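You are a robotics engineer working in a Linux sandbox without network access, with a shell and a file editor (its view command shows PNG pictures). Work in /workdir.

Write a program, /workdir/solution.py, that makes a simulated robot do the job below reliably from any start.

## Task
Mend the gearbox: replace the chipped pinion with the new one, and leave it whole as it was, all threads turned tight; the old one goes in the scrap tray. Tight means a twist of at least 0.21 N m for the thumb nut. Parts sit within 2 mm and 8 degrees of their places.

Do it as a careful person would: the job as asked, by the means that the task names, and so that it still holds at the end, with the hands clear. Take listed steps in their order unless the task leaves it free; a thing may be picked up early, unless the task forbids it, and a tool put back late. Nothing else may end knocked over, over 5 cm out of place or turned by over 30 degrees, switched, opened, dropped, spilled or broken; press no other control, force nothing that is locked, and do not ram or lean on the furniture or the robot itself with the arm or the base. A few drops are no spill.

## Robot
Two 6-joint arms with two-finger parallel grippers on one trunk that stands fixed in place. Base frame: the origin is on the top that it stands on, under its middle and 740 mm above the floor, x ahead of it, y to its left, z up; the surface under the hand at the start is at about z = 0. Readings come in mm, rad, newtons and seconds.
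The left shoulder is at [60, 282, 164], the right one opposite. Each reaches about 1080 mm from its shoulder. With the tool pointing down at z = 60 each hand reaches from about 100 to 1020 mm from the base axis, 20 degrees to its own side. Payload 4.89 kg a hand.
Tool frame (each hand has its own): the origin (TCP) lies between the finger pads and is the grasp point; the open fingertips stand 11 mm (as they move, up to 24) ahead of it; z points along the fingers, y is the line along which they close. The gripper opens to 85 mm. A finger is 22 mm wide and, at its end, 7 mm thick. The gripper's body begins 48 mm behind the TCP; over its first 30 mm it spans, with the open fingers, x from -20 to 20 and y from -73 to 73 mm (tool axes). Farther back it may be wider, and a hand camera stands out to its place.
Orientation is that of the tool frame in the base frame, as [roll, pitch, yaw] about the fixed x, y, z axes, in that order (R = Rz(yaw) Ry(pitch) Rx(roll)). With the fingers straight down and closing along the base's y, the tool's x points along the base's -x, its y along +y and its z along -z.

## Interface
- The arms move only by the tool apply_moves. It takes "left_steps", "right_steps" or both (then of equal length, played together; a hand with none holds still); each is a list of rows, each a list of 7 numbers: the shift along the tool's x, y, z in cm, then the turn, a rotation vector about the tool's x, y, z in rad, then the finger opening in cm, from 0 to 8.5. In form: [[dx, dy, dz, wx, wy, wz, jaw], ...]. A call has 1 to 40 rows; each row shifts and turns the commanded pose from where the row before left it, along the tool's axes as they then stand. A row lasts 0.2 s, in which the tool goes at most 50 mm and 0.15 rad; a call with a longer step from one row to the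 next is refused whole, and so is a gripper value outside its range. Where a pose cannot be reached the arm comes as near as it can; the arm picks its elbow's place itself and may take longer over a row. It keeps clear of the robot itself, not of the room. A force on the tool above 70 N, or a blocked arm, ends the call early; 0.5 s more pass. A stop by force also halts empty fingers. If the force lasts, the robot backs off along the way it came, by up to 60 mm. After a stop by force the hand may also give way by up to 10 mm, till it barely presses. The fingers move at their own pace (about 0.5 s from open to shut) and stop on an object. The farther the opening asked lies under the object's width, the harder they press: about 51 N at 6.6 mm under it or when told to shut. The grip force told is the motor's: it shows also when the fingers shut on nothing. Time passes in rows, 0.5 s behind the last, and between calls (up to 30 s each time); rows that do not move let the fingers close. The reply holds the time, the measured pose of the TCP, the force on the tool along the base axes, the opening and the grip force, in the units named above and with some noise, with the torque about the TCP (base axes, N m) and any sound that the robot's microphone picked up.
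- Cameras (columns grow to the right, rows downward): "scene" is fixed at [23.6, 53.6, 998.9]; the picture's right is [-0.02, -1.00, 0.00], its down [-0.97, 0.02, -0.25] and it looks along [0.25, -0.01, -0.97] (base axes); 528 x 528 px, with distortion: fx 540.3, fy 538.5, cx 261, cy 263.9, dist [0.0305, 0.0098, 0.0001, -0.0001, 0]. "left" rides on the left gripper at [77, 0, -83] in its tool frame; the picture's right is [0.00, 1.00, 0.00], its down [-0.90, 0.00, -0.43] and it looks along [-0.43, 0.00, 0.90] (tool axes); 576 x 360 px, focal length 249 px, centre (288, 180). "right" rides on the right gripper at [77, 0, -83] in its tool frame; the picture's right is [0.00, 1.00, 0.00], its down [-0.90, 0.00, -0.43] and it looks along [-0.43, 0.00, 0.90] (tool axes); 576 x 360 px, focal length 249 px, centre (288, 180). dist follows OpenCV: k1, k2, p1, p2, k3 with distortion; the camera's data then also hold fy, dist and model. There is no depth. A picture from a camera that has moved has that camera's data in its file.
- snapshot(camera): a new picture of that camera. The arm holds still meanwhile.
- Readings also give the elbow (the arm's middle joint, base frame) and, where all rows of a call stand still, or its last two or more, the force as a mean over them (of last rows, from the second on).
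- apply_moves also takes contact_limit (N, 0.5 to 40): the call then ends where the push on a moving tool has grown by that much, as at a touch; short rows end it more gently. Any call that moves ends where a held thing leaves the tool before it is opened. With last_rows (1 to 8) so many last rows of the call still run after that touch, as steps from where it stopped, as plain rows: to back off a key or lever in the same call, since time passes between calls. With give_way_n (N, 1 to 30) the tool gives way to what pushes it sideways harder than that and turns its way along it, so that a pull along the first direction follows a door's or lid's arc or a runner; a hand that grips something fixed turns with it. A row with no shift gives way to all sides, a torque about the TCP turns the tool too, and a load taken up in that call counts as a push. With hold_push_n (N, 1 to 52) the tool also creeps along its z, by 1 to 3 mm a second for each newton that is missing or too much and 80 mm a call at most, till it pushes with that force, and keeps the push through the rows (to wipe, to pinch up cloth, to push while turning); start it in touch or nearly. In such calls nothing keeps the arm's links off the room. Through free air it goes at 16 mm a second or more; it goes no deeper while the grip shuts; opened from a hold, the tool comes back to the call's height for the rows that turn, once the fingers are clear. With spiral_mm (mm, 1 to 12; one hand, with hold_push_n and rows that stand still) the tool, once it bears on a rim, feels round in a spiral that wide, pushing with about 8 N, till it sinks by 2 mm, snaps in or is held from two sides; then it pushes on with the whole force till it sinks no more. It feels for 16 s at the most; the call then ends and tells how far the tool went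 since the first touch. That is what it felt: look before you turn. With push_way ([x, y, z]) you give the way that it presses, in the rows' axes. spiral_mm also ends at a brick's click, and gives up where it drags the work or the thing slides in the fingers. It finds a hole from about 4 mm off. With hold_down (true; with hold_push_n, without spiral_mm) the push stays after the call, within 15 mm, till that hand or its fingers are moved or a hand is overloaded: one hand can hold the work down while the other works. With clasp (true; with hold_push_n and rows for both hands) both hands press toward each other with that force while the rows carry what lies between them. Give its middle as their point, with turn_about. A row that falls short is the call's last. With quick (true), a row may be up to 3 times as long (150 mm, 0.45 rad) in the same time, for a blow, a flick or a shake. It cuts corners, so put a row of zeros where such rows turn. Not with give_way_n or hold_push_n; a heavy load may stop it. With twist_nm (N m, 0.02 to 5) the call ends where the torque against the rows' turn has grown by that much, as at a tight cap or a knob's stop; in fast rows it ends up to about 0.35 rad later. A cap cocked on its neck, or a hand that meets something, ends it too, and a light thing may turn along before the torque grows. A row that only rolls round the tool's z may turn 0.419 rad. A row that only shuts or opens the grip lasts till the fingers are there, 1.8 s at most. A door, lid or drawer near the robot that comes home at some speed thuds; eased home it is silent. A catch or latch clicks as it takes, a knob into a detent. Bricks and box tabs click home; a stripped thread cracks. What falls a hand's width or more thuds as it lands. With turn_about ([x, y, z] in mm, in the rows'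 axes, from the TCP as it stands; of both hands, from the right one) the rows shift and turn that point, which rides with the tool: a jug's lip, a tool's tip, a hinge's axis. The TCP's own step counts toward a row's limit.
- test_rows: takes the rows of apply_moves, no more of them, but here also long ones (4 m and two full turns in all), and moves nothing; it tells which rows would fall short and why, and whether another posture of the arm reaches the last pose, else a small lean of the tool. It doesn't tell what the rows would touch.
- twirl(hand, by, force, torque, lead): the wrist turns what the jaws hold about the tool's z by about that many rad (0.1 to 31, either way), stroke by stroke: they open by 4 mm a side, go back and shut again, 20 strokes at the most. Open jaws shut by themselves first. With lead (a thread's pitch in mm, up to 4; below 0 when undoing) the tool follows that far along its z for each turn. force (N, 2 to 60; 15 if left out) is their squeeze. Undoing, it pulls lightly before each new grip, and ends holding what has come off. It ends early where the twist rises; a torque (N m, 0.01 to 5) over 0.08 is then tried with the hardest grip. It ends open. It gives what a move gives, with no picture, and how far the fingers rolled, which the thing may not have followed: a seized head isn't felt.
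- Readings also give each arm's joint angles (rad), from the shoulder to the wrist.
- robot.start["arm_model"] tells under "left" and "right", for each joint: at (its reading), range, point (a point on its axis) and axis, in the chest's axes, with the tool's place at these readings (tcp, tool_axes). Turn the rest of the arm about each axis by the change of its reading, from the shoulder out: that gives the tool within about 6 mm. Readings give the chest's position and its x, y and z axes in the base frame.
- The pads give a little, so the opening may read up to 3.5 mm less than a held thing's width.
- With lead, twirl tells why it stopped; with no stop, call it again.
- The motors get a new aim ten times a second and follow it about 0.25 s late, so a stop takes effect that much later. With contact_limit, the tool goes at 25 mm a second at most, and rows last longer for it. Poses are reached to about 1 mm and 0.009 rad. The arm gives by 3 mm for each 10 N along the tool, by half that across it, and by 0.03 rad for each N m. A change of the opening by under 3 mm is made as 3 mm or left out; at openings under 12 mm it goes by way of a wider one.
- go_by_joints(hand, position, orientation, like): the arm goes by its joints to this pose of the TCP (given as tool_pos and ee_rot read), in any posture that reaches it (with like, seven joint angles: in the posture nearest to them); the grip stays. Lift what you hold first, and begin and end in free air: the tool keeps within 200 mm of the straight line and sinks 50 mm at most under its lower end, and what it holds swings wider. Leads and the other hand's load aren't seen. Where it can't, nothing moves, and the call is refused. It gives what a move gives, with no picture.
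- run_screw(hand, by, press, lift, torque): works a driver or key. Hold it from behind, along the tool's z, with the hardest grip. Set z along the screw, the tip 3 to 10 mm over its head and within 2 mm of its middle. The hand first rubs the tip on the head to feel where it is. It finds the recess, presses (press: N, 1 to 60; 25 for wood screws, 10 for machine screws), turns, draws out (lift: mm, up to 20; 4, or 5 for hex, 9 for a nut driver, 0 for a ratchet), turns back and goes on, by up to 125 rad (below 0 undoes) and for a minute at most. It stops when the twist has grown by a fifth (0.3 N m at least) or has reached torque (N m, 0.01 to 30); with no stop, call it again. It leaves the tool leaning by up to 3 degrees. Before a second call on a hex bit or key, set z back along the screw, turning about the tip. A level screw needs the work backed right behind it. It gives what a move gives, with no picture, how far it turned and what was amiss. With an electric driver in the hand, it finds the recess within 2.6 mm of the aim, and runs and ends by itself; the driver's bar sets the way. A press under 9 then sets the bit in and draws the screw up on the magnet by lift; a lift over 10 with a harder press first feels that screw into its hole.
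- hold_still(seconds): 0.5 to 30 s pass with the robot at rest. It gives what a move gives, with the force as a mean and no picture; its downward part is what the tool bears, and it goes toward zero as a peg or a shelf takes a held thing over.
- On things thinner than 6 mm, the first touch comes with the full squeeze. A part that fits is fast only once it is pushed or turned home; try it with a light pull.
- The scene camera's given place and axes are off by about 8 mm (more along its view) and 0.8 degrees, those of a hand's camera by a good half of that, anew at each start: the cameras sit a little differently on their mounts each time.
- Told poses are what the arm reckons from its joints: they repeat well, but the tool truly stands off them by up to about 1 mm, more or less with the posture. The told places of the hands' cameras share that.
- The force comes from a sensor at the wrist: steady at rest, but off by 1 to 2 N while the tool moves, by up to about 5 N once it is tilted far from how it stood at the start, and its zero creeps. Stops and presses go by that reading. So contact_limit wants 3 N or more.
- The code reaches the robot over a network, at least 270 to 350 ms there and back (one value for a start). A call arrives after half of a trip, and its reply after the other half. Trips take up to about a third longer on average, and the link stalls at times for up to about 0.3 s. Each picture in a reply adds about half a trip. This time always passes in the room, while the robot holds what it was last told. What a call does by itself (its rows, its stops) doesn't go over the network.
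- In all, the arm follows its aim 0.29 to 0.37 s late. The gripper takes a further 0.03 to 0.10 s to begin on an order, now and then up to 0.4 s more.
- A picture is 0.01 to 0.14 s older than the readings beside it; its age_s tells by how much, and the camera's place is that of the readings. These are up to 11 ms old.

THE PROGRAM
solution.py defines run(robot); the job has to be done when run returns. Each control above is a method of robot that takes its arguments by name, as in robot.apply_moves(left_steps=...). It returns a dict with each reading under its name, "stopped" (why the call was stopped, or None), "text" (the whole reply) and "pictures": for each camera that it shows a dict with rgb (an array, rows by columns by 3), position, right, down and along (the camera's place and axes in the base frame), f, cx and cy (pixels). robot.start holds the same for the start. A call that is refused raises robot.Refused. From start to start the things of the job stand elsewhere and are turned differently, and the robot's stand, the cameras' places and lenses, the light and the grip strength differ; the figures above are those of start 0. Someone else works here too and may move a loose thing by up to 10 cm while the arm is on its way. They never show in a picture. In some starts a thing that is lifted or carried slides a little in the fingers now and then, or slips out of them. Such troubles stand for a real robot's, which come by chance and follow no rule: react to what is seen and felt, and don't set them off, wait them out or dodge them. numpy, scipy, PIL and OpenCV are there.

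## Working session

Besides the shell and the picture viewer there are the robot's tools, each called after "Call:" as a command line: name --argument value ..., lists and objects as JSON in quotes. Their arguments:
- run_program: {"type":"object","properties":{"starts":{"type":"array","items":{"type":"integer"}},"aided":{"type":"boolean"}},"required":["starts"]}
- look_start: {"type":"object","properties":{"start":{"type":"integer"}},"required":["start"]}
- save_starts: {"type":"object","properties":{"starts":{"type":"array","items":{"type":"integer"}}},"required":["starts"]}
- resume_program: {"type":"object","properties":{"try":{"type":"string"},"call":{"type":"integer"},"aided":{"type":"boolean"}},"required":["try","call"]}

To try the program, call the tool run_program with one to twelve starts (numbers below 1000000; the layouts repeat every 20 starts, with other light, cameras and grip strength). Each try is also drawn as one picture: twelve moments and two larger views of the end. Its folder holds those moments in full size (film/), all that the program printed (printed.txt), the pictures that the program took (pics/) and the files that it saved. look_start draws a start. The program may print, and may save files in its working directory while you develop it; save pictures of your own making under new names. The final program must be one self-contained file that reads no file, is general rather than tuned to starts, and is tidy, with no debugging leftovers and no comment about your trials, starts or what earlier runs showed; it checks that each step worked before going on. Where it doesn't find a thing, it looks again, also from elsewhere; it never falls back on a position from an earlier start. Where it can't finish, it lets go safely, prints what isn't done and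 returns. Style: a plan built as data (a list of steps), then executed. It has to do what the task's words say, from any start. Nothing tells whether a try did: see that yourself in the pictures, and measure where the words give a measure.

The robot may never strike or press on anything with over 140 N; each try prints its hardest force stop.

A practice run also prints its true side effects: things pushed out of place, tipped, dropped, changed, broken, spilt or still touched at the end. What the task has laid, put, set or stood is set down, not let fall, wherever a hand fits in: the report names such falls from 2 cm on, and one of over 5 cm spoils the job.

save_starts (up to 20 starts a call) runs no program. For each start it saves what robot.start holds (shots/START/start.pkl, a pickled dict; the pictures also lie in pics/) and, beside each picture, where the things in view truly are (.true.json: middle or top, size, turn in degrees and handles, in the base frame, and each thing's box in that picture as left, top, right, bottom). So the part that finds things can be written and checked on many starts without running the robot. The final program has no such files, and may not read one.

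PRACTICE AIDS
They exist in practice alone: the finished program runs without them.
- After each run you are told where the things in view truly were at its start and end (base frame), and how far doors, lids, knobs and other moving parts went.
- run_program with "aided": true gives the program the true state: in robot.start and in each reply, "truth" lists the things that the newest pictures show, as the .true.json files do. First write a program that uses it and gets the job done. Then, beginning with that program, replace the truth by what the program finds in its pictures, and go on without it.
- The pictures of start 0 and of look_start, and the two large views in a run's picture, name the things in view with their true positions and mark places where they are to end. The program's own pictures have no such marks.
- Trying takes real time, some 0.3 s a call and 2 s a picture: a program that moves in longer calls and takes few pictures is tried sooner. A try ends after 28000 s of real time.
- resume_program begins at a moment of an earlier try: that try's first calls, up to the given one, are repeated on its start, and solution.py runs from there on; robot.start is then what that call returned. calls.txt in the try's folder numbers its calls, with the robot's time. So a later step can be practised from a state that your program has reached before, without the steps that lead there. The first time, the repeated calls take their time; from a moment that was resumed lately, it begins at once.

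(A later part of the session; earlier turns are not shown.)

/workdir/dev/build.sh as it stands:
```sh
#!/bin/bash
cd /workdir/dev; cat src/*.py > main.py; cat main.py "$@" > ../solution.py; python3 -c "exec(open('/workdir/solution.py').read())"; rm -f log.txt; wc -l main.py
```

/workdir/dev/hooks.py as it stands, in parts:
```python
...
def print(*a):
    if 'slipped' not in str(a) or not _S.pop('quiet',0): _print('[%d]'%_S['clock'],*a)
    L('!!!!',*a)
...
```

View /workdir/dev/m112.png

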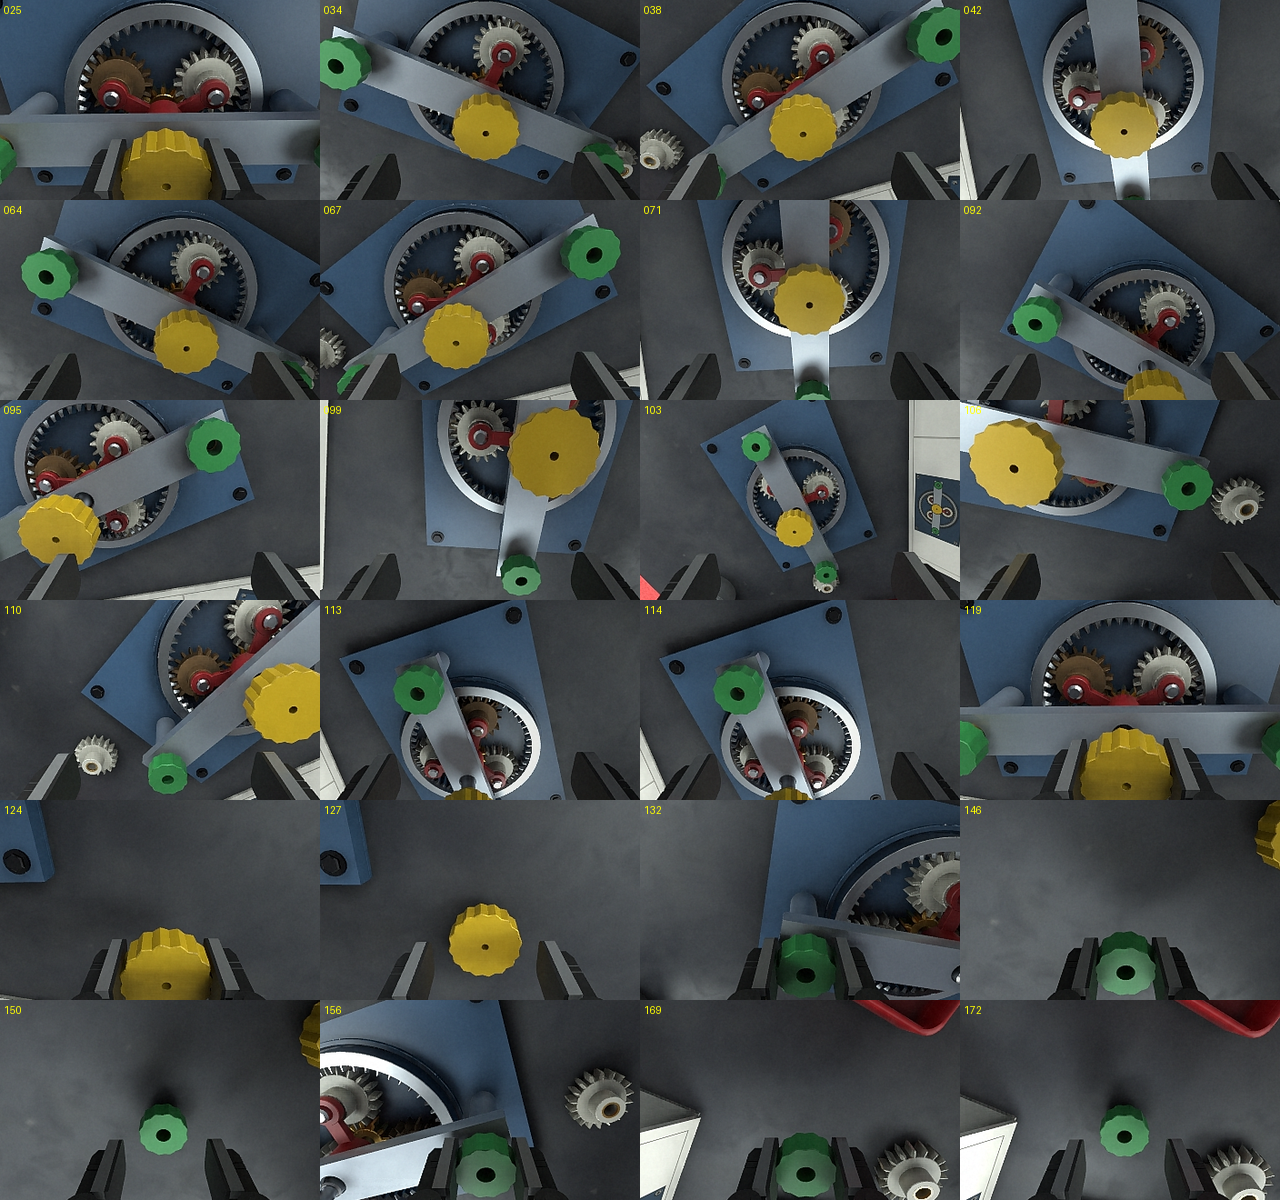

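```bash
cd /workdir/dev; cp ../solution.py final_029.py; cp -r src src_029; cat hooks.py; ./build.sh hooks.py
```

```text
# ---- development hooks
import pickle as _pk, time as _tm, sys as _sys, traceback as _tb
_log=open('log.txt','w',buffering=1); _print=print; _S=dict(n=0,clock=0,truth=None,job=None,step='')
np.set_printoptions(suppress=True,precision=1,linewidth=250)
def L(*a): _print(*a,file=_log)
def print(*a):
    if 'slipped' not in str(a) or not _S.pop('quiet',0): _print('[%d]'%_S['clock'],*a)
    L('!!!!',*a)
def _d(T): return '(%.1f %.1f %.1f y%.1f t%.1f)'%(*T[:3,3],yaw_of(T),tilt_of(T))
_NAMES={'pinion':'pinion','knob':'drive knob','left nut':'thumb nut','right nut':'thumb nut','bridge':'bearing bridge','spider':'pin spider','new pinion':'pinion','chipped pinion':'chipped pinion','tray':'scrap tray'}
def _true(part,at=None):
    T=[t for t in _S['truth'] or [] if t['name']==_NAMES[part.name] and 'centre' in t]
    if not T: return ''
    at=part.placed if at is None else at
    t=min(T,key=lambda t:np.linalg.norm(np.array(t['centre'])-apply(at,part.shape.middle))); return 'TRUE %s y%s t%s'%(t['centre'],t['yaw'],t['tilt'])
_call=Arm.call
def _c(self,control,**kw):
    r=getattr(self.robot,control)(**kw); self.read(r); _S['clock']=r['clock']; _S['n']+=1
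    ex=[l for l in r['text'].split('\n') if not l.startswith(('left_','right_','chest','clock','truth')) and 'joints allow' not in l and l.strip()]
    n=len(kw.get(self.hand+'_steps',[])); o={k:v for k,v in kw.items() if 'steps' not in k}
    L('  #%d t%.0f %s n%d %s'%(_S['n'],r['clock'],_sys._getframe(2).f_code.co_name+'<'+_sys._getframe(3).f_code.co_name+'<'+_sys._getframe(4).f_code.co_name if control=='apply_moves' else control,n,o or ''),_d(self.tool@DOWN),'F',self.force,'T%.2f'%r[self.hand+'_wrist_torque'][2],'w%.1f g%.0f'%(self.opening,r[self.hand+'_finger_force']),' | '.join(ex)[:260])
Arm.call=_c
_reaches=Arm.reaches
def _r(self,w):
    ok=_reaches(self,w); _S['n']+=1
    if not ok: L('  #%d no reach'%_S['n'],_d(w[-1]@DOWN))
    return ok
Arm.reaches=_r
def _look(self):
    r=self.robot.snapshot(camera=self.arm.hand); pic=r['pictures'][self.arm.hand]; _S['truth']=r.get('truth'); _S['n']+=1; _S['job']=self
    who=_sys._getframe(1).f_code.co_name
    _pk.dump(dict(pic={k:v for k,v in pic.items() if k!='rgb'},tool=self.arm.tool,w=self.arm.opening,truth=r.get('truth'),who=who,step=_S['step'],mount=self.lens.mount,balance=self.lens.balance,
        held=self.held and self.held.name,parts={k:(p.placed,p.seat,p.grasp) for k,p in self.parts.items()},jpg=cv2.imencode('.png',pic['rgb'])[1]),open('v%03d.pkl'%_S['n'],'wb'))
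    L('  #%d look'%_S['n'],who)
    return View(pic,self.arm.tool,self.arm.opening,self.lens)
Job.look=_look
_last={}
def _wrapfit(name):
    f=globals()[name]
    def g(*a,**k):
        r=f(*a,**k); _last.setdefault('s',[]).append(round(float(r.score),2)); return r
    globals()[name]=g
_wrapfit('fit')
def _wrap(name):
    f=getattr(Job,name)
    def g(self,*a,**k):
        _last['s']=[]; r=f(self,*a,**k)
        p=a[0] if a and isinstance(a[0],Part) else self.held
        if p is not None:
            at=self.arm.tool@p.grasp if self.held is p else p.placed
            L('    =',name,p.name,r if not isinstance(r,np.ndarray) else _d(r),_d(at),'mid',apply(at,p.shape.middle),'grasp '+_d(DOWN@p.grasp) if self.held is p else '','score',max(_last['s'],default=None) if name!='pick' else _last['s'][-1:],_true(p,at))
        return r
    setattr(Job,name,g)
for _n in ('locate','examine','measure_on_axis','track_held','pick','seize','is_scrapped'): _wrap(_n)
_co=carry_out
def carry_out(job,step):
    _S['step']=step.words; L('STEP',step.words,'t%.0f'%_S['clock'])
    _pk.dump(dict(step=step.words,frame=job.frame,fixed=job.fixed,pins=job.pins,mount=job.lens.mount,balance=job.lens.balance,bare=job.bench.bare,clutter=job.bench.clutter.astype(np.float16),jaw=job.arm.jaw,
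        model=job.robot.start.get('arm_model'),parts={k:{f:v for f,v in p.__dict__.items() if f!='shape'} for k,p in job.parts.items()}),open('s%03d.pkl'%_S['n'],'wb'))
    try: return _co(job,step)
    except Exception: L(_tb.format_exc()); raise

_dc=Job.drag_clear
def _drag(self,part): L('!!!! drag',part.name); return _dc(self,part)
Job.drag_clear=_drag
1532 main.py
```

Call:
run_program --starts '[112,106,186]' --aided true

```text
start 112: the program ran to its end; ended at 624 s after 219 calls; force stops 0; side effects: none; picture: runs/030_start112/film.png
truly, at the start (base frame, mm): ring gear middle [250.0, 120.0, 25.0], turned -90.0 degrees; pinion middle [222.0, -65.0, 14.0], turned -67.0 degrees; pinion middle [288.0, 120.0, 30.0], turned 10.0 degrees; pinion middle [231.0, 152.0, 30.0], turned 130.0 degrees; pin spider middle [259.0, 120.0, 54.0], turned -90.0 degrees; bearing bridge middle [250.0, 120.0, 71.0], turned -90.0 degrees; thumb nut middle [250.0, 215.0, 87.0], turned -90.0 degrees; thumb nut middle [250.0, 25.0, 87.0], turned -90.0 degrees; drive knob middle [250.0, 120.0, 94.0], turned -90.0 degrees; chipped pinion middle [231.0, 87.0, 30.0], turned -110.0 degrees; gearbox leaflet middle [522.0, 104.0, 133.0], turned -104.0 degrees; circlip carton middle [660.0, -210.0, 30.0], turned -86.0 degrees; shim carton middle [660.0, 450.0, 22.0], turned -96.0 degrees; seal carton middle [660.0, 565.0, 26.0], turned -91.0 degrees; grease carton middle [660.0, -325.0, 26.0], turned -91.0 degrees; scrap tray middle [297.0, -228.0, 15.0], turned -104.0 degrees
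truly, at the end (base frame, mm): ring gear middle [250.0, 120.0, 25.0], turned -90.0 degrees; sun gear middle [250.0, 120.0, 49.0], turned -91.0 degrees; pinion middle [231.0, 87.0, 30.0], turned -11.0 degrees; pinion middle [288.0, 120.0, 30.0], turned 10.0 degrees; pinion middle [231.0, 152.0, 30.0], turned 130.0 degrees; pin spider middle [259.0, 120.0, 54.0], turned -90.0 degrees; bearing bridge middle [250.0, 120.0, 71.0], turned -90.0 degrees; thumb nut middle [250.0, 215.0, 87.0], turned 123.0 degrees; thumb nut middle [250.0, 25.0, 87.0], turned 111.0 degrees; drive knob middle [250.0, 120.0, 94.0], turned -90.0 degrees; chipped pinion middle [296.0, -227.0, 18.0], turned 127.0 degrees; scrap tray top [297.0, -229.0, 4.0], turned -104.0 degrees; gearbox leaflet middle [522.0, 104.0, 133.0], turned -104.0 degrees; scrap tray middle [297.0, -229.0, 15.0], turned -104.0 degrees
[623] The gearbox is mended.

start 106: the program ran to its end; ended at 693 s after 242 calls; force stops 0; side effects: none; picture: runs/030_start106/film.png
truly, at the start (base frame, mm): ring gear middle [300.0, 120.0, 25.0], turned -90.0 degrees; sun gear middle [300.0, 120.0, 49.0], turned -90.0 degrees; pinion middle [338.0, 120.0, 30.0], turned 10.0 degrees; pinion middle [281.0, 152.0, 30.0], turned 130.0 degrees; pin spider middle [309.0, 120.0, 54.0], turned -90.0 degrees; bearing bridge middle [300.0, 120.0, 71.0], turned -90.0 degrees; thumb nut middle [300.0, 215.0, 87.0], turned -90.0 degrees; thumb nut middle [300.0, 25.0, 87.0], turned -90.0 degrees; drive knob middle [300.0, 120.0, 94.0], turned -90.0 degrees; chipped pinion middle [281.0, 88.0, 30.0], turned -110.0 degrees; gearbox leaflet middle [531.0, 80.0, 133.0], turned -90.0 degrees; circlip carton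 middle [710.0, -210.0, 30.0], turned -86.0 degrees; shim carton middle [710.0, 450.0, 22.0], turned -96.0 degrees; scrap tray middle [323.0, -125.0, 15.0], turned -97.0 degrees; seal carton middle [710.0, 565.0, 26.0], turned -91.0 degrees; grease carton middle [710.0, -325.0, 26.0], turned -91.0 degrees
truly, at the end (base frame, mm): ring gear middle [300.0, 120.0, 25.0], turned -90.0 degrees; sun gear middle [300.0, 120.0, 49.0], turned -89.0 degrees; pinion middle [282.0, 88.0, 30.0], turned -51.0 degrees; pinion middle [338.0, 120.0, 30.0], turned 10.0 degrees; pinion middle [281.0, 152.0, 30.0], turned 130.0 degrees; pin spider middle [309.0, 120.0, 54.0], turned -90.0 degrees; bearing bridge middle [301.0, 120.0, 71.0], turned -90.0 degrees; thumb nut middle [300.0, 215.0, 87.0], turned 129.0 degrees; thumb nut middle [300.0, 25.0, 86.0], turned -12.0 degrees; drive knob middle [300.0, 120.0, 94.0], turned -90.0 degrees; chipped pinion middle [323.0, -124.0, 18.0], turned 134.0 degrees; scrap tray top [323.0, -125.0, 4.0], turned -97.0 degrees; gearbox leaflet middle [531.0, 80.0, 133.0], turned -90.0 degrees; scrap tray middle [323.0, -125.0, 15.0], turned -97.0 degrees
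[242] Could not lift the bridge off: the bridge has slipped out of the fingers.
[692] The gearbox is mended.

start 186: the program ran to its end; ended at 630 s after 221 calls; force stops 0; side effects: none; picture: runs/030_start186/film.png
truly, at the start (base frame, mm): ring gear middle [300.0, 120.0, 25.0], turned -90.0 degrees; sun gear middle [300.0, 120.0, 49.0], turned -90.0 degrees; pinion middle [338.0, 120.0, 30.0], turned 10.0 degrees; pinion middle [281.0, 152.0, 30.0], turned 130.0 degrees; pin spider middle [309.0, 120.0, 54.0], turned -90.0 degrees; bearing bridge middle [300.0, 120.0, 71.0], turned -90.0 degrees; thumb nut middle [300.0, 215.0, 87.0], turned -90.0 degrees; thumb nut middle [300.0, 25.0, 87.0], turned -90.0 degrees; drive knob middle [300.0, 120.0, 94.0], turned -90.0 degrees; chipped pinion middle [281.0, 88.0, 30.0], turned -110.0 degrees; shim carton middle [710.0, 450.0, 22.0], turned -96.0 degrees; gearbox leaflet middle [531.0, 80.0, 133.0], turned -90.0 degrees; seal carton middle [710.0, 565.0, 26.0], turned -91.0 degrees; circlip carton middle [710.0, -210.0, 30.0], turned -86.0 degrees; bearing carton middle [710.0, 680.0, 30.0], turned -86.0 degrees; scrap tray middle [323.0, -125.0, 15.0], turned -97.0 degrees
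truly, at the end (base frame, mm): ring gear middle [300.0, 120.0, 25.0], turned -90.0 degrees; sun gear middle [300.0, 120.0, 49.0], turned -90.0 degrees; pinion middle [281.0, 87.0, 30.0], turned -50.0 degrees; pinion middle [337.0, 120.0, 30.0], turned 10.0 degrees; pinion middle [281.0, 152.0, 30.0], turned 130.0 degrees; pin spider middle [310.0, 120.0, 54.0], turned -90.0 degrees; bearing bridge middle [300.0, 120.0, 71.0], turned -90.0 degrees; thumb nut middle [300.0, 215.0, 87.0], turned 124.0 degrees; thumb nut middle [300.0, 25.0, 87.0], turned 118.0 degrees; drive knob middle [300.0, 120.0, 94.0], turned -91.0 degrees; chipped pinion middle [323.0, -124.0, 18.0], turned 134.0 degrees; scrap tray top [323.0, -125.0, 4.0], turned -97.0 degrees; gearbox leaflet middle [531.0, 80.0, 133.0], turned -90.0 degrees; scrap tray middle [323.0, -125.0, 15.0], turned -97.0 degrees
[630] The gearbox is mended.
```

```bash
cd /workdir; cat > solution.py <<'E'
def run(robot):
    s = robot.start
    print('\n'.join(l for l in s['text'].split('\n') if not l.startswith(('right', 'chest', 'truth')))[:900])
    r = robot.snapshot(camera='left')
    for t in r.get('truth') or []:
        if any(k in t['name'] for k in ('knob', 'sun', 'bridge')):
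            print(t['name'], t.get('centre'), t.get('yaw'), t.get('tilt'), t.get('foot_top_z'))
E
grep -n "pop\|snap\|slipped" runs/030_start112/log.txt | cut -c1-260 | head; sed -n '/STEP pull the knob/,/STEP undo the left/p' runs/030_start112/log.txt | cut -c1-240; grep -n "twirl" runs/030_start1*/log.txt | cut -c1-420
```

```text
27:  #22 t50 play<move<lift n2  (250.1 120.7 129.7 y-0.2 t0.3) F [-0.2 -0.4 -0.2] T0.00 w41.6 g46 heard: pop
282:  #215 t617 play<press_on<carry_out n15 {'hold_push_n': 52.0} (251.1 119.5 132.0 y-0.0 t0.1) F [-7.7  5.6 46.1] T0.03 w0.0 g36 heard: snap
STEP pull the knob off t34
  #17 t43 play<move<approach n16  (249.8 120.9 121.2 y-0.2 t0.1) F [-0.5 -0.9  0.8] T0.00 w54.4 g0 
  #18 t45 play<move<seize n6 {'contact_limit': 5} (250.4 120.0 106.3 y-0.2 t0.1) F [-0.3 -0.3  0.9] T0.02 w54.4 g0 
  #19 t47 play<seize<g n1  (250.5 120.0 106.7 y-0.2 t0.3) F [-0.7 -0.5  0.8] T0.02 w41.6 g45 
    = seize knob None (249.8 120.4 80.0 y-0.1 t0.0) mid [249.8 120.4  94. ] grasp (-0.9 0.4 -26.7 y0.1 t0.3) score None TRUE [250.0, 120.0, 94.0] y-90.0 t0
  #20 look pick
    = pick knob None (250.0 120.5 80.0 y-0.0 t0.0) mid [250.  120.5  94. ] grasp (-0.7 0.5 -26.7 y0.2 t0.3) score [1.0] TRUE [250.0, 120.0, 94.0] y-90.0 t0
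  #22 t50 play<move<lift n2  (250.1 120.7 129.7 y-0.2 t0.3) F [-0.2 -0.4 -0.2] T0.00 w41.6 g46 heard: pop
  #23 t52 play<move<park n10  (369.8 315.2 64.0 y-0.2 t0.2) F [-0.9 -0.1 -0.5] T-0.01 w41.6 g46 
  #24 look set_down
    = track_held knob None (369.1 315.8 37.3 y-0.0 t0.5) mid [369.2 315.7  51.3] grasp (-0.7 0.5 -26.7 y0.2 t0.3) score 0.99 TRUE [369.0, 315.0, 51.0] y-90.0 t0
  #25 t57 play<set_down<park n15 {'contact_limit': 3} (371.0 314.2 26.4 y-0.2 t0.3) F [-0.4  0.   1. ] T0.02 w41.6 g46 stopped in row 14 (left hand): the force on the tool changed by as much as was asked; the commanded pose now lies on the 
  #26 t59 play<release<set_down n5  (370.0 313.7 58.6 y-0.2 t0.3) F [-0.8 -0.5 -0.3] T-0.01 w54.4 g0 
  #27 look locate
    = locate knob True (370.5 314.4 0.1 y-0.1 t0.0) mid [370.5 314.4  14.1]  score 0.99 TRUE [371.0, 314.0, 14.0] y-90.0 t0
STEP undo the left nut t59
runs/030_start106/log.txt:239:  #187 t532 twirl n0 {'hand': 'left', 'by': 16, 'force': 40, 'torque': 0.4, 'lead': 1.25} (300.1 215.5 102.2 y54.8 t0.2) F [-0.3  0.4  0. ] T0.00 w43.7 g0 fingers rolled: 0.0 | strokes: 2 | stopped: the twist at the wrist rose to the torque asked for
runs/030_start106/log.txt:283:  #222 t651 twirl n0 {'hand': 'left', 'by': 16, 'force': 40, 'torque': 0.4, 'lead': 1.25} (299.8 25.1 100.9 y2.6 t0.0) F [-0.2  0.3  0.2] T0.00 w42.8 g0 fingers rolled: 2.182 | strokes: 3 | stopped: the twist at the wrist rose to the torque asked for
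runs/030_start112/log.txt:220:  #169 t481 twirl n0 {'hand': 'left', 'by': 16, 'force': 40, 'torque': 0.4, 'lead': 1.25} (250.0 214.9 102.5 y47.7 t0.1) F [-0.5 -0.7  0. ] T-0.01 w43.7 g0 fingers rolled: 0.017 | strokes: 2 | stopped: the twist at the wrist rose to the torque asked for
runs/030_start112/log.txt:259:  #199 t585 twirl n0 {'hand': 'left', 'by': 16, 'force': 40, 'torque': 0.4, 'lead': 1.25} (250.2 24.8 101.5 y-53.7 t0.2) F [ 0.1  0.4 -0.9] T0.02 w42.8 g0 fingers rolled: 2.88 | strokes: 4 | stopped: the twist at the wrist rose to the torque asked for
runs/030_start186/log.txt:220:  #169 t489 twirl n0 {'hand': 'left', 'by': 16, 'force': 40, 'torque': 0.4, 'lead': 1.25} (300.7 215.7 101.9 y50.1 t0.1) F [ 0.1 -0.4 -0.3] T0.00 w43.5 g0 fingers rolled: 0.0 | strokes: 2 | stopped: the twist at the wrist rose to the torque asked for
runs/030_start186/log.txt:261:  #201 t591 twirl n0 {'hand': 'left', 'by': 16, 'force': 40, 'torque': 0.4, 'lead': 1.25} (300.5 25.0 101.3 y13.7 t0.5) F [-0.1 -0.7  0.1] T0.01 w43.5 g0 fingers rolled: 0.14 | strokes: 2 | stopped: the twist at the wrist rose to the torque asked for
```

Call:
resume_program --try "029_start112" --call 22 --aided true

```text
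start 112: the program ran to its end; ended at 51 s after 1 calls; force stops 0; side effects: gear knob is still touched; picture: runs/031_start112/film.png
truly, at the start (base frame, mm): ring gear middle [250.0, 120.0, 25.0], turned -90.0 degrees; pinion middle [222.0, -65.0, 14.0], turned -67.0 degrees; pinion middle [288.0, 120.0, 30.0], turned 10.0 degrees; pinion middle [231.0, 152.0, 30.0], turned 130.0 degrees; pin spider middle [259.0, 120.0, 54.0], turned -90.0 degrees; bearing bridge middle [250.0, 120.0, 71.0], turned -90.0 degrees; thumb nut middle [250.0, 215.0, 87.0], turned -90.0 degrees; thumb nut middle [250.0, 25.0, 87.0], turned -90.0 degrees; drive knob middle [250.0, 120.0, 94.0], turned -90.0 degrees; chipped pinion middle [231.0, 87.0, 30.0], turned -110.0 degrees; gearbox leaflet middle [522.0, 104.0, 133.0], turned -104.0 degrees; circlip carton middle [660.0, -210.0, 30.0], turned -86.0 degrees; shim carton middle [660.0, 450.0, 22.0], turned -96.0 degrees; seal carton middle [660.0, 565.0, 26.0], turned -91.0 degrees; grease carton middle [660.0, -325.0, 26.0], turned -91.0 degrees; scrap tray middle [297.0, -228.0, 15.0], turned -104.0 degrees
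truly, at the end (base frame, mm): ring gear middle [250.0, 120.0, 25.0], turned -90.0 degrees; sun gear middle [250.0, 120.0, 49.0], turned -90.0 degrees; pinion middle [222.0, -65.0, 14.0], turned -67.0 degrees; pinion middle [288.0, 120.0, 30.0], turned 10.0 degrees; pinion middle [231.0, 152.0, 30.0], turned 130.0 degrees; pin spider middle [259.0, 120.0, 54.0], turned -90.0 degrees; bearing bridge middle [250.0, 120.0, 71.0], turned -90.0 degrees; thumb nut middle [250.0, 215.0, 87.0], turned -90.0 degrees; thumb nut middle [250.0, 25.0, 87.0], turned -90.0 degrees; drive knob middle [250.0, 120.0, 94.0], turned -90.0 degrees; chipped pinion middle [231.0, 87.0, 30.0], turned -110.0 degrees; scrap tray top [297.0, -228.0, 4.0], turned -104.0 degrees; gearbox leaflet middle [522.0, 104.0, 133.0], turned -104.0 degrees; scrap tray middle [297.0, -228.0, 15.0], turned -104.0 degrees
clock: 50.1
left_tool_pos: [249.7, 120.8, 132.8]
left_ee_rot: [3.14, -0.002, 3.139]
left_force: [-0.5, -0.1, -0.1]
left_wrist_torque: [0.01, -0.1, 0.01]
left_gripper_width: 0.0
left_finger_force: 28.4
left_joint angles: [0.618, -0.258, 0.0, 2.363, 2.103, 1.571, 0.614]
left_elbow: [-33.0, 477.0, 575.1]
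left joints allow a turn about the tool's z of: [3.665, -2.443]
stopped in row 2 (left hand): the held thing left the tool; the commanded pose is now the measured one
sun gear [250.0, 120.0, 49.0] -90.0 0 [6.0, 92.0]
bearing bridge [250.0, 120.0, 71.0] -90.0 0 [66.0, 76.0]
drive knob [250.0, 120.0, 94.0] -90.0 0 [80.0, 108.0]
```

Call:
resume_program --try "029_start112" --call 32 --aided true

```text
start 112: the program ran to its end; ended at 70 s after 1 calls; force stops 0; side effects: none; picture: runs/032_start112/film.png
truly, at the start (base frame, mm): ring gear middle [250.0, 120.0, 25.0], turned -90.0 degrees; pinion middle [222.0, -65.0, 14.0], turned -67.0 degrees; pinion middle [288.0, 120.0, 30.0], turned 10.0 degrees; pinion middle [231.0, 152.0, 30.0], turned 130.0 degrees; pin spider middle [259.0, 120.0, 54.0], turned -90.0 degrees; bearing bridge middle [250.0, 120.0, 71.0], turned -90.0 degrees; thumb nut middle [250.0, 215.0, 87.0], turned -90.0 degrees; thumb nut middle [250.0, 25.0, 87.0], turned -90.0 degrees; drive knob middle [250.0, 120.0, 94.0], turned -90.0 degrees; chipped pinion middle [231.0, 87.0, 30.0], turned -110.0 degrees; gearbox leaflet middle [522.0, 104.0, 133.0], turned -104.0 degrees; circlip carton middle [660.0, -210.0, 30.0], turned -86.0 degrees; shim carton middle [660.0, 450.0, 22.0], turned -96.0 degrees; seal carton middle [660.0, 565.0, 26.0], turned -91.0 degrees; grease carton middle [660.0, -325.0, 26.0], turned -91.0 degrees; scrap tray middle [297.0, -228.0, 15.0], turned -104.0 degrees
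truly, at the end (base frame, mm): ring gear middle [250.0, 120.0, 25.0], turned -90.0 degrees; pinion middle [222.0, -65.0, 14.0], turned -67.0 degrees; pinion middle [288.0, 120.0, 30.0], turned 10.0 degrees; pinion middle [231.0, 152.0, 30.0], turned 130.0 degrees; pin spider middle [259.0, 120.0, 54.0], turned -90.0 degrees; bearing bridge middle [250.0, 120.0, 71.0], turned -90.0 degrees; thumb nut middle [250.0, 215.0, 87.0], turned -90.0 degrees; thumb nut middle [250.0, 25.0, 87.0], turned -90.0 degrees; drive knob middle [250.0, 120.0, 94.0], turned -90.0 degrees; chipped pinion middle [231.0, 87.0, 30.0], turned -110.0 degrees; scrap tray top [297.0, -228.0, 4.0], turned -104.0 degrees; gearbox leaflet middle [522.0, 104.0, 133.0], turned -104.0 degrees; scrap tray middle [297.0, -228.0, 15.0], turned -104.0 degrees
clock: 69.2
left_tool_pos: [249.6, 121.2, 149.5]
left_ee_rot: [-3.138, -0.002, -1.666]
left_force: [-1.1, 0.2, -0.1]
left_wrist_torque: [-0.03, -0.19, -0.02]
left_gripper_width: 85.3
left_finger_force: 0.0
left_joint angles: [0.618, -0.29, 0.0, 2.337, 2.053, 1.573, 2.093]
left_elbow: [-43.0, 485.0, 571.1]
left joints allow a turn about the tool's z of: [5.061, -0.873]
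bearing bridge [250.0, 120.0, 71.0] -90.0 0 [66.0, 76.0]
drive knob [250.0, 120.0, 94.0] -90.0 0 [80.0, 108.0]
```

Call:
resume_program --try "029_start112" --call 45 --aided true

```text
start 112: the program ran to its end; ended at 100 s after 1 calls; force stops 1, the hardest at 76 N; side effects: gear knob is still touched; picture: runs/033_start112/film.png
truly, at the start (base frame, mm): ring gear middle [250.0, 120.0, 25.0], turned -90.0 degrees; pinion middle [222.0, -65.0, 14.0], turned -67.0 degrees; pinion middle [288.0, 120.0, 30.0], turned 10.0 degrees; pinion middle [231.0, 152.0, 30.0], turned 130.0 degrees; pin spider middle [259.0, 120.0, 54.0], turned -90.0 degrees; bearing bridge middle [250.0, 120.0, 71.0], turned -90.0 degrees; thumb nut middle [250.0, 215.0, 87.0], turned -90.0 degrees; thumb nut middle [250.0, 25.0, 87.0], turned -90.0 degrees; drive knob middle [250.0, 120.0, 94.0], turned -90.0 degrees; chipped pinion middle [231.0, 87.0, 30.0], turned -110.0 degrees; gearbox leaflet middle [522.0, 104.0, 133.0], turned -104.0 degrees; circlip carton middle [660.0, -210.0, 30.0], turned -86.0 degrees; shim carton middle [660.0, 450.0, 22.0], turned -96.0 degrees; seal carton middle [660.0, 565.0, 26.0], turned -91.0 degrees; grease carton middle [660.0, -325.0, 26.0], turned -91.0 degrees; scrap tray middle [297.0, -228.0, 15.0], turned -104.0 degrees
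truly, at the end (base frame, mm): ring gear middle [250.0, 119.0, 25.0], turned -87.0 degrees; pinion middle [222.0, -65.0, 14.0], turned -67.0 degrees; pinion middle [288.0, 120.0, 30.0], turned 17.0 degrees; pinion middle [231.0, 152.0, 30.0], turned 138.0 degrees; pin spider middle [260.0, 120.0, 54.0], turned -90.0 degrees; bearing bridge middle [250.0, 120.0, 71.0], turned -90.0 degrees; thumb nut middle [250.0, 215.0, 87.0], turned -90.0 degrees; thumb nut middle [250.0, 25.0, 87.0], turned -90.0 degrees; drive knob middle [250.0, 120.0, 94.0], turned -103.0 degrees; chipped pinion middle [231.0, 87.0, 30.0], turned -101.0 degrees; scrap tray top [297.0, -228.0, 4.0], turned -104.0 degrees; gearbox leaflet middle [522.0, 104.0, 133.0], turned -104.0 degrees; scrap tray middle [297.0, -228.0, 15.0], turned -104.0 degrees
clock: 99.6
left_tool_pos: [254.2, 138.6, 125.8]
left_ee_rot: [-3.088, -0.758, 1.559]
left_force: [0.4, 1.7, 0.2]
left_wrist_torque: [-0.21, 0.12, 0.04]
left_gripper_width: 0.0
left_finger_force: 36.9
left_joint angles: [0.866, 0.168, 0.0, 2.002, 1.52, 1.993, -0.552]
left_elbow: [100.0, 362.0, 583.1]
left joints allow a turn about the tool's z of: [2.443, -3.491]
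stops so far: 1, the hardest at 76 N
stopped in row 7 (left hand): the force on the tool passed its limit at 76 N (the readings are from after the stop); the commanded pose is now the measured one
bearing bridge [250.0, 120.0, 71.0] -90.0 0 [66.0, 76.0]
drive knob [250.0, 120.0, 94.0] -103.0 0 [80.0, 108.0]
```

```bash
cd /workdir/dev; cat src/30_vision.py; cat off.py; cat ../runs/029_start112/pics/034_left.json
```

```text
# ---------------------------------------------------------------------------------------------------------------------
# Vision: shapes are fitted to the edges in the hand camera's pictures.

CHANNELS = {'yellow': (0.3, 0.7, -1.0), 'green': (-0.8, 1.0, -0.2), 'red': (1.0, -1.5, 0.5), 'blue': (-1.0, 0.0, 1.0),
            'brown': (1.0, 0.0, -1.0), 'cream': (1.0, 0.5, -0.8), 'light': (0.3, 0.4, 0.3), 'dark': (-0.3, -0.4, -0.3)}
HUES = {'red': 0, 'brown': 29, 'yellow': 46, 'green': 127}
ON_BENCH = (30, 30, 0, 0, 0, 30)
LEVEL = (30, 30, 10, 0, 0, 30)
ANY_WAY = (10, 10, 10, 15, 15, 30)
ON_AXIS = (0.15, 0.15, 10, 0, 0, 10)
IN_HAND = (0.1, 0.1, 8, 0, 3, 10)


@dataclass
class Lens:
    """What is learnt about the hand camera: its error on the mount and its colour cast."""
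    mount: np.ndarray = field(default_factory=lambda: np.eye(4))
    balance: np.ndarray = field(default_factory=lambda: np.ones(3))


class View:
    def __init__(self, picture, tool, opening, lens):
        self.tool, self.opening, self.lens = tool, opening, lens
        self.told = pose(*picture['position'])
        axes = np.transpose([picture['right'], picture['down'], picture['along']])
        self.told[:3, :3] = Rotation.from_matrix(axes).as_matrix()
        self.focal = np.array([picture['f'], picture.get('fy', picture['f'])])
        self.centre = np.array([picture['cx'], picture['cy']]) - 0.5
        rgb = np.asarray(picture['rgb'], np.float32)
        if picture.get('dist') is not None:
            matrix = np.vstack([np.c_[np.diag(self.focal), self.centre], [0, 0, 1]])
            rgb = cv2.undistort(rgb, matrix, np.array(picture['dist'], float))
        self.rgb = cv2.GaussianBlur(rgb, (0, 0), 0.7)
        self.channels = {}

    @property
    def camera(self):
        return self.told @ self.lens.mount

    def channel(self, name):
        if name not in self.channels:
            self.channels[name] = self.rgb @ (self.lens.balance * CHANNELS[name]).astype(np.float32)
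        return self.channels[name]

    def likeness(self, name):
        """How much each pixel looks like that colour, whatever the light on it."""
        if name not in HUES:
            return np.log(np.maximum(self.channel(name), 0) + 10)
        along, across = np.moveaxis(self.rgb * self.lens.balance @ heading(np.array([0, 120, 240]) - HUES[name]), -1, 0)
        return (np.maximum(along - 2 * np.abs(across), 0) / (self.channel('light') + 10)).astype(np.float32)

    def pixels(self, points, camera=None):
        local = apply(inverse(self.camera if camera is None else camera), points)
        return np.clip(local[..., :2] / np.maximum(local[..., 2:], 1), -4, 4) * self.focal + self.centre

    def sees(self, points):
        """Which points lie in the picture and not behind the fingers."""
        uv = self.pixels(points)
        seen = ((uv > 3) & (uv < np.array(self.rgb.shape[1::-1]) - 4)).all(-1)
        eye = apply(inverse(self.tool), self.camera[:3, 3])
        rays = apply(inverse(self.tool), points) - eye + 1e-9
        for low, high in hand_boxes(self.opening)[:-1]:
            first, second = (low - 0.7 - eye) / rays, (high + 0.7 - eye) / rays
            enter, leave = np.minimum(first, second).max(-1), np.maximum(first, second).min(-1)
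            seen &= (enter > leave) | (enter > 1.03) | (leave < 0)
        return seen


def sample(image, uv):
    uv = uv.astype(np.float32)
    return cv2.remap(image, uv[..., 0], uv[..., 1], cv2.INTER_LINEAR, borderMode=cv2.BORDER_REPLICATE)


def edge_points(corners, uv):
    """Points on a convex outline that the picture shows at uv, with its outward normals there."""
    sides = np.roll(uv, -1, 0) - uv
    normals = unit(sides[:, ::-1] * [1, -1])
    normals *= np.sign(((uv - uv.mean(0)) * normals).sum())
    points, side = along_outline(corners, np.linalg.norm(sides, axis=1), 3.0)
    return points, normals[side], (normals, (uv * normals).sum(1))


def expected_edges(shape, placed, view):
    """The shape's edges that this view should show: (points in the shape's frame, normals in the picture, channel)."""
    edges, hulls = [], []
    if shape.outlined:
        for solid in shape.solids:
            uv = view.pixels(apply(placed, solid))
            order = cv2.convexHull(uv.astype(np.float32), returnPoints=False).ravel()
            hulls.append(edge_points(solid[order], uv[order]))
        points, normals = (np.vstack([hull[k] for hull in hulls]) for k in (0, 1))
        uv, free = view.pixels(apply(placed, points)), np.ones(len(points), bool)
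        for (_, _, (faces, offsets)), gap in itertools.product(hulls, (0.3, 2.0)):
            free &= ((uv + gap * normals) @ faces.T > offsets).any(1)
        foot = (np.arange(len(points)) < len(hulls[0][0])) & bool(shape.foot_channel)
        edges += [(points[own], normals[own], channel)
                  for own, channel in ((free & ~foot, shape.channel), (free & foot, shape.foot_channel))]
    eye = apply(inverse(placed), view.camera[:3, 3])
    for rim in shape.rims:
        if unit(eye - [0, 0, rim.z])[2] * (1 if rim.z else -1) > 0.3:
            corners = at_height(rim.outline, rim.z)
            edges.append((*edge_points(corners, view.pixels(apply(placed, corners)))[:2], rim.channel))
    shown = [view.sees(apply(placed, points)) for points, _, _ in edges]
    return [(points[seen], normals[seen], channel)
            for (points, normals, channel), seen in zip(edges, shown) if seen.any()]


def match_edges(shape, placed, view, reach):
    """For each expected edge point: the point, the normal, the nearest edge in the picture, and if that is sharp."""
    matches = [(np.zeros((0, 3)), np.zeros((0, 2)), np.zeros((0, 2)), np.zeros(0, bool))]
    steps = np.arange(-reach - 1, reach + 1.1, 0.5)
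    for points, normals, channel in expected_edges(shape, placed, view):
        uv = view.pixels(apply(placed, points))
        profile = sample(view.channel(channel), uv[:, None] + steps[:, None] * normals[:, None])
        fall = profile[:, :-2] - profile[:, 2:]
        before, middle, after = fall[:, :-2], fall[:, 1:-1], fall[:, 2:]
        peaks = np.where((middle >= before) & (middle >= after), np.maximum(middle, 0), 0)
        best = np.arange(len(uv)), np.argmax(np.sqrt(peaks) * np.exp(-0.5 * (steps[2:-2] / reach) ** 2), 1)
        bend = np.minimum(before[best] - 2 * middle[best] + after[best], -1e-6)
        shift = steps[2:-2][best[1]] + 0.25 * np.clip((before[best] - after[best]) / bend, -1, 1)
        sharp = peaks[best] > max(2.5, 0.2 * np.median(peaks[best]))
        matches.append((points, normals, uv + shift[:, None] * normals, sharp))
    return [np.concatenate(column) for column in zip(*matches)]


def solve(misses, values, spreads, scale):
    """Robust Gauss-Newton steps on the values that have a spread; the spread draws each toward zero."""
    values, spreads = np.array(values, float), np.array(spreads, float)
    free = np.flatnonzero(spreads)
    for _ in range(3):
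        miss = misses(values)
        slopes = np.transpose([(misses(values + 0.01 * np.eye(len(values))[k]) - miss) / 0.01 for k in free])
        weighted = slopes.T / (1 + (miss / scale) ** 2)
        pull = 1 / spreads[free] ** 2
        step = np.linalg.solve(weighted @ slopes + np.diag(pull), weighted @ miss + pull * values[free])
        values[free] -= step / max(1, np.abs(step).max() / 15)
    return values


@dataclass
class Fit:
    placed: np.ndarray
    score: float


def closest(results):
    return max(results, key=lambda result: result.score)


def agreement(shape, placed, views):
    """The share of the expected edge points that the pictures bear out."""
    hits = total = 0
    for view in views:
        points, _, found, sharp = match_edges(shape, placed, view, 2)
        hits += np.sum(sharp & (np.linalg.norm(view.pixels(apply(placed, points)) - found, axis=1) < 0.9))
        total += len(points)
    return hits / max(total, 25)


def fit(shape, guess, views, spreads=ON_BENCH, reaches=(8, 5, 3, 2, 2), pivot=None):
    """Shifts and turns the guess, in the pivot's frame and within the spreads, onto the edges in the pictures."""
    if pivot is None:
        pivot = pose(*apply(guess, shape.middle))
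    values, relative = np.zeros(6), inverse(pivot) @ guess

    def moved(change):
        return pivot @ pose(*change) @ relative

    def misses(change):
        placed = moved(change)
        return np.concatenate([((view.pixels(apply(placed, points[sharp])) - found[sharp]) * normals[sharp]).sum(1)
                               for view, (points, normals, found, sharp) in zip(views, matches)])

    for reach in reaches:
        matches = [match_edges(shape, moved(values), view, reach) for view in views]
        values = solve(misses, values, spreads, scale=reach / 4)
    return Fit(moved(values), agreement(shape, moved(values), views))


def calibrate(views, frame, members):
    """Finds the camera's error on its mount and the gearbox's frame together, from views at several yaws."""
    lens, values = views[0].lens, np.zeros(9)

    def placed(change):
        return frame @ pose(change[6], change[7], yaw=change[8])

    def misses(change):
        mount, box = pose(*change[:6]), placed(change)
        return np.concatenate([((view.pixels(apply(box @ seat, points[sharp]), view.told @ mount) - found[sharp])
                                * normals[sharp]).sum(1) for view, seat, (points, normals, found, sharp) in matches])

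    for reach in (20, 14, 9, 5, 3, 2, 2):
        matches = [(view, seat, match_edges(shape, placed(values) @ seat, view, reach))
                   for view in views for shape, seat in members]
        values = solve(misses, values, (6, 6, 9, 1, 1, 1, 20, 20, 10), scale=reach / 4)
        lens.mount = pose(*values[:6])
    return placed(values)


def best_fit(shape, guess, views, spreads=ON_BENCH, reaches=(8, 5, 3, 2, 2)):
    """As fit, for any turn of a toothed or fluted thing; of equal turns it gives the one nearest to the guess."""
    shares = (0, 0.25, -0.25, 0.5) if shape.round else (0,)
    best = closest(fit(shape, guess @ pose(yaw=share * shape.period), views, spreads, reaches) for share in shares)
    turned = yaw_of(inverse(guess) @ best.placed)
    return Fit(best.placed @ pose(yaw=wrap(turned, shape.period) - turned), best.score)


def first_good(results, merit, enough):
    """The first of the results that has merit enough, or else the best."""
    seen = []
    for result in results:
        seen.append(result)
        if merit(result) > enough:
            break
    return max(seen, key=merit)


def draw_solids(canvas, solids, to_pixels, value):
    for solid in solids:
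        hull = cv2.convexHull(np.round(to_pixels(solid) * 8).astype(np.int32))
        cv2.fillConvexPoly(canvas, hull, value, shift=3)
    return canvas


def disc(radius):
    return cv2.getStructuringElement(cv2.MORPH_ELLIPSE, (2 * radius + 1, 2 * radius + 1))


def mean_under(mask, layer):
    return cv2.filter2D(layer, -1, mask / mask.sum(), borderType=cv2.BORDER_CONSTANT)


def likely_places(shape, views, near, span, levels=(0,), count=5):
    """Where within the span a patch of the shape's colour and outline stands out from what is round it, best first."""
    cell, half = 2.5, int(shape.radius / 2.5) + 7
    steps = np.arange(-span, span + 1, cell)
    yaws = [0.0] if shape.round else np.arange(0, min(shape.period, 180), min(10, 400 / shape.radius))
    best, where = np.zeros((len(steps),) * 2, np.float32), np.zeros((len(steps), len(steps), 2))
    for z in levels:
        grid = np.stack(np.broadcast_arrays(near[0] + steps, near[1] + steps[:, None], z + 0.6 * shape.height), -1)
        shown = [view.sees(grid).astype(np.float32) / len(views) for view in views]
        image = sum(sample(view.likeness(shape.channel), view.pixels(grid)) * seen for view, seen in zip(views, shown))
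        for yaw in yaws:
            inside = draw_solids(np.zeros((2 * half + 1,) * 2, np.float32), shape.solids,
                                 lambda solid: apply(pose(yaw=yaw), solid)[:, :2] / cell + half, 1.0)
            around = cv2.dilate(inside, disc(6)) - cv2.dilate(inside, disc(2))
            inner, within = mean_under(inside, image), mean_under(inside, sum(shown))
            outer, beside = mean_under(around, image), mean_under(around, sum(shown))
            contrast = (inner / (within + 0.01) - outer / (beside + 0.01)) * np.sqrt(np.maximum(within * beside, 0))
            where[contrast > best] = z, yaw
            best = np.maximum(best, contrast)
    peaks = np.argwhere((best == cv2.dilate(best, disc(8))) & (best > max(0.08, 0.25 * best.max())))
    peaks = sorted(map(tuple, peaks), key=lambda peak: -best[peak])[:count]
    return [pose(near[0] + steps[column], near[1] + steps[row], where[row, column, 0], yaw=where[row, column, 1])
            for row, column in peaks]


def attitudes(shape):
    """Turns about the middle, spread over all the ways that the shape may lie."""
    if shape is TRAY:
        return [pose()]
    if shape is BRIDGE:
        return [pose(about_x=slope) @ pose(about_y=roll)
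                for slope in (0, 12, -12, 24, -24) for roll in (0, 25, -25, 90)]
    rings = {0: 1, 25: 6, 50: 10, 90: 12, 133: 10, 155: 6, 180: 1}
    spins = (0, 30, 60, 90) if shape is SPIDER else (0,)
    return [pose(yaw=way) @ pose(about_y=tilt) @ pose(yaw=spin - way) for tilt, count in rings.items()
            for way in np.arange(count) * 360 / count for spin in spins]


def fits_any_way(shape, guess, views):
    """The best few fits near the guess, whichever way up the thing lies; teeth are left out at first."""
    middle = pose(z=0.6 * shape.height)
    results = [Fit(guess @ middle @ turn @ inverse(middle), 0) for turn in attitudes(shape)]
    for reaches, kept in (((7, 4), 12), ((4, 3, 2), 6)):
        results = [fit(shape.blank or shape, result.placed, views, ANY_WAY, reaches) for result in results]
        results = sorted(results, key=lambda result: -result.score)[:kept]
    return [best_fit(shape, result.placed, views, ANY_WAY, (3, 2, 2)) for result in results]


def bare_bench(view):
    """The pixels that show grey, smooth and not paper-bright."""
    light = view.channel('light')
    colour = np.max([np.abs(view.channel(name)) for name in ('red', 'green', 'blue')], 0)
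    slope = cv2.morphologyEx(cv2.GaussianBlur(np.log(light + 15), (0, 0), 0.8), cv2.MORPH_GRADIENT, disc(1))
    smooth = ((colour < 0.15 * light + 4) & (slope < 0.14)).astype(np.uint8)
    count, labels, stats, _ = cv2.connectedComponentsWithStats(smooth, connectivity=4)
    large = [k for k in range(1, count) if stats[k, cv2.CC_STAT_AREA] > 4000]
    level = np.median(light[smooth > 0])
    bare = np.isin(labels, [k for k in large if np.median(light[labels == k]) < 1.7 * level])
    return cv2.morphologyEx(bare.astype(np.uint8), cv2.MORPH_CLOSE, disc(2))


def colour_balance(views):
    rgb = np.concatenate([view.rgb[:len(view.rgb) // 2:4, ::4].reshape(-1, 3) for view in views])
    cast = np.median(rgb / (rgb.mean(1, keepdims=True) + 1), 0)
    return cast.mean() / cast


def gearbox_in(view, near):
    """The gearbox's frame, roughly: where a knob stands midway between two nuts."""
    for knob in likely_places(KNOB, [view], near, 400, [KNOB_SEAT]):
        nuts = [nut[:2, 3] for nut in likely_places(NUT, [view], knob[:2, 3], 130, [NUT_SEAT])]
        for first, second in itertools.combinations(nuts, 2):
            (x, y), middle = first - second, (first + second) / 2
            if abs(np.hypot(x, y) - 2 * POST_DISTANCE) < 15 and np.linalg.norm(middle - knob[:2, 3]) < 15:
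                return pose(*middle, yaw=wrap(np.degrees(np.arctan2(y, x)) - 90, 180))
    return None

# offline Job from a saved state, with a robot that reaches everything
exec(open('/workdir/dev/main.py').read())
import pickle,glob,time,sys
np.set_printoptions(suppress=True,precision=1,linewidth=200)
SHAPES={'knob':KNOB,'left nut':NUT,'right nut':NUT,'bridge':BRIDGE,'spider':SPIDER,'new pinion':PINION,'chipped pinion':CHIPPED,'tray':TRAY}
def desc(T): return '%.1f %.1f %.1f y%.1f t%.1f'%(*T[:3,3],yaw_of(T),tilt_of(T))
class Stop(Exception): pass
def job_at(run,n):
    f=[f for f in sorted(glob.glob(f'/workdir/runs/{run}/s[0-9]*.pkl')) if int(f[-7:-4])<=n][-1]; s=pickle.load(open(f,'rb'))
    class R: start={'arm_model':s['model'],'chest position':np.array([0,0,164.]),'text':''}
    for h in('left','right'): R.start.update({h+'_tool_pos':[330,100,200],h+'_ee_rot':[np.pi,0,np.pi],h+'_force':[0,0,0],h+'_gripper_width':85,h+'_finger_force':0})
    j=Job(R); j.frame,j.fixed,j.pins=s['frame'],s['fixed'],s['pins']; j.bench.bare,j.bench.clutter=s['bare'],s['clutter'].astype(np.float32); j.lens.mount,j.lens.balance=s['mount'],s['balance']
    for k,p in s['parts'].items(): j.parts[k]=Part(shape=SHAPES.get(k,PINION),**p)
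    j.arm.reaches=lambda w:True
    return j
def lying(S,c,tilt,way=0,spin=0):
    T=pose(yaw=way)@pose(about_y=tilt)@pose(yaw=spin); T=raised(T,-S.lowest(T)); return pose(*(np.array(c[:2])-apply(T,S.middle)[:2]))@T
def plan(j,p):
    out=[]; j.move=lambda *a,**k:True; j.play=lambda *a,**k:True
    def seize(part,tool,width): j.held,part.grasp,part.width=part,inverse(tool)@part.placed,width; j.arm.tool=j.arm.aim=tool; out.append('w%.0f lean%+.0f tip %s'%(width,lean_of(tool)*np.sign(tool[2,0]),apply(inverse(part.placed)@tool,[0,0,fingertip(width)])))
    def set_down(placed): t=placed@inverse(j.held.grasp); out.append('-> tilt %.0f lean%+.0f fall %.1f at %s'%(tilt_of(placed),lean_of(t)*np.sign(t[2,0]),j.held.shape.lowest(placed),placed[:2,3])); j.held=None
    j.seize,j.set_down=seize,set_down; j.drag_clear=lambda part:out.append('DRAG'); t0=time.time()
    try: j.stand_up(p)
    except Trouble as e: out.append(str(e)); j.held=None
    return ' '.join(out)+' %.1fs'%(time.time()-t0)
{"position": [319.4, 153.3, 231.7], "right": [0.4169, -0.9089, 0.0018], "down": [-0.82, -0.3753, 0.4322], "along": [-0.3921, -0.1817, -0.9018], "f": 248.9, "cx": 288.0, "cy": 180.0, "age_s": 0.034}
```

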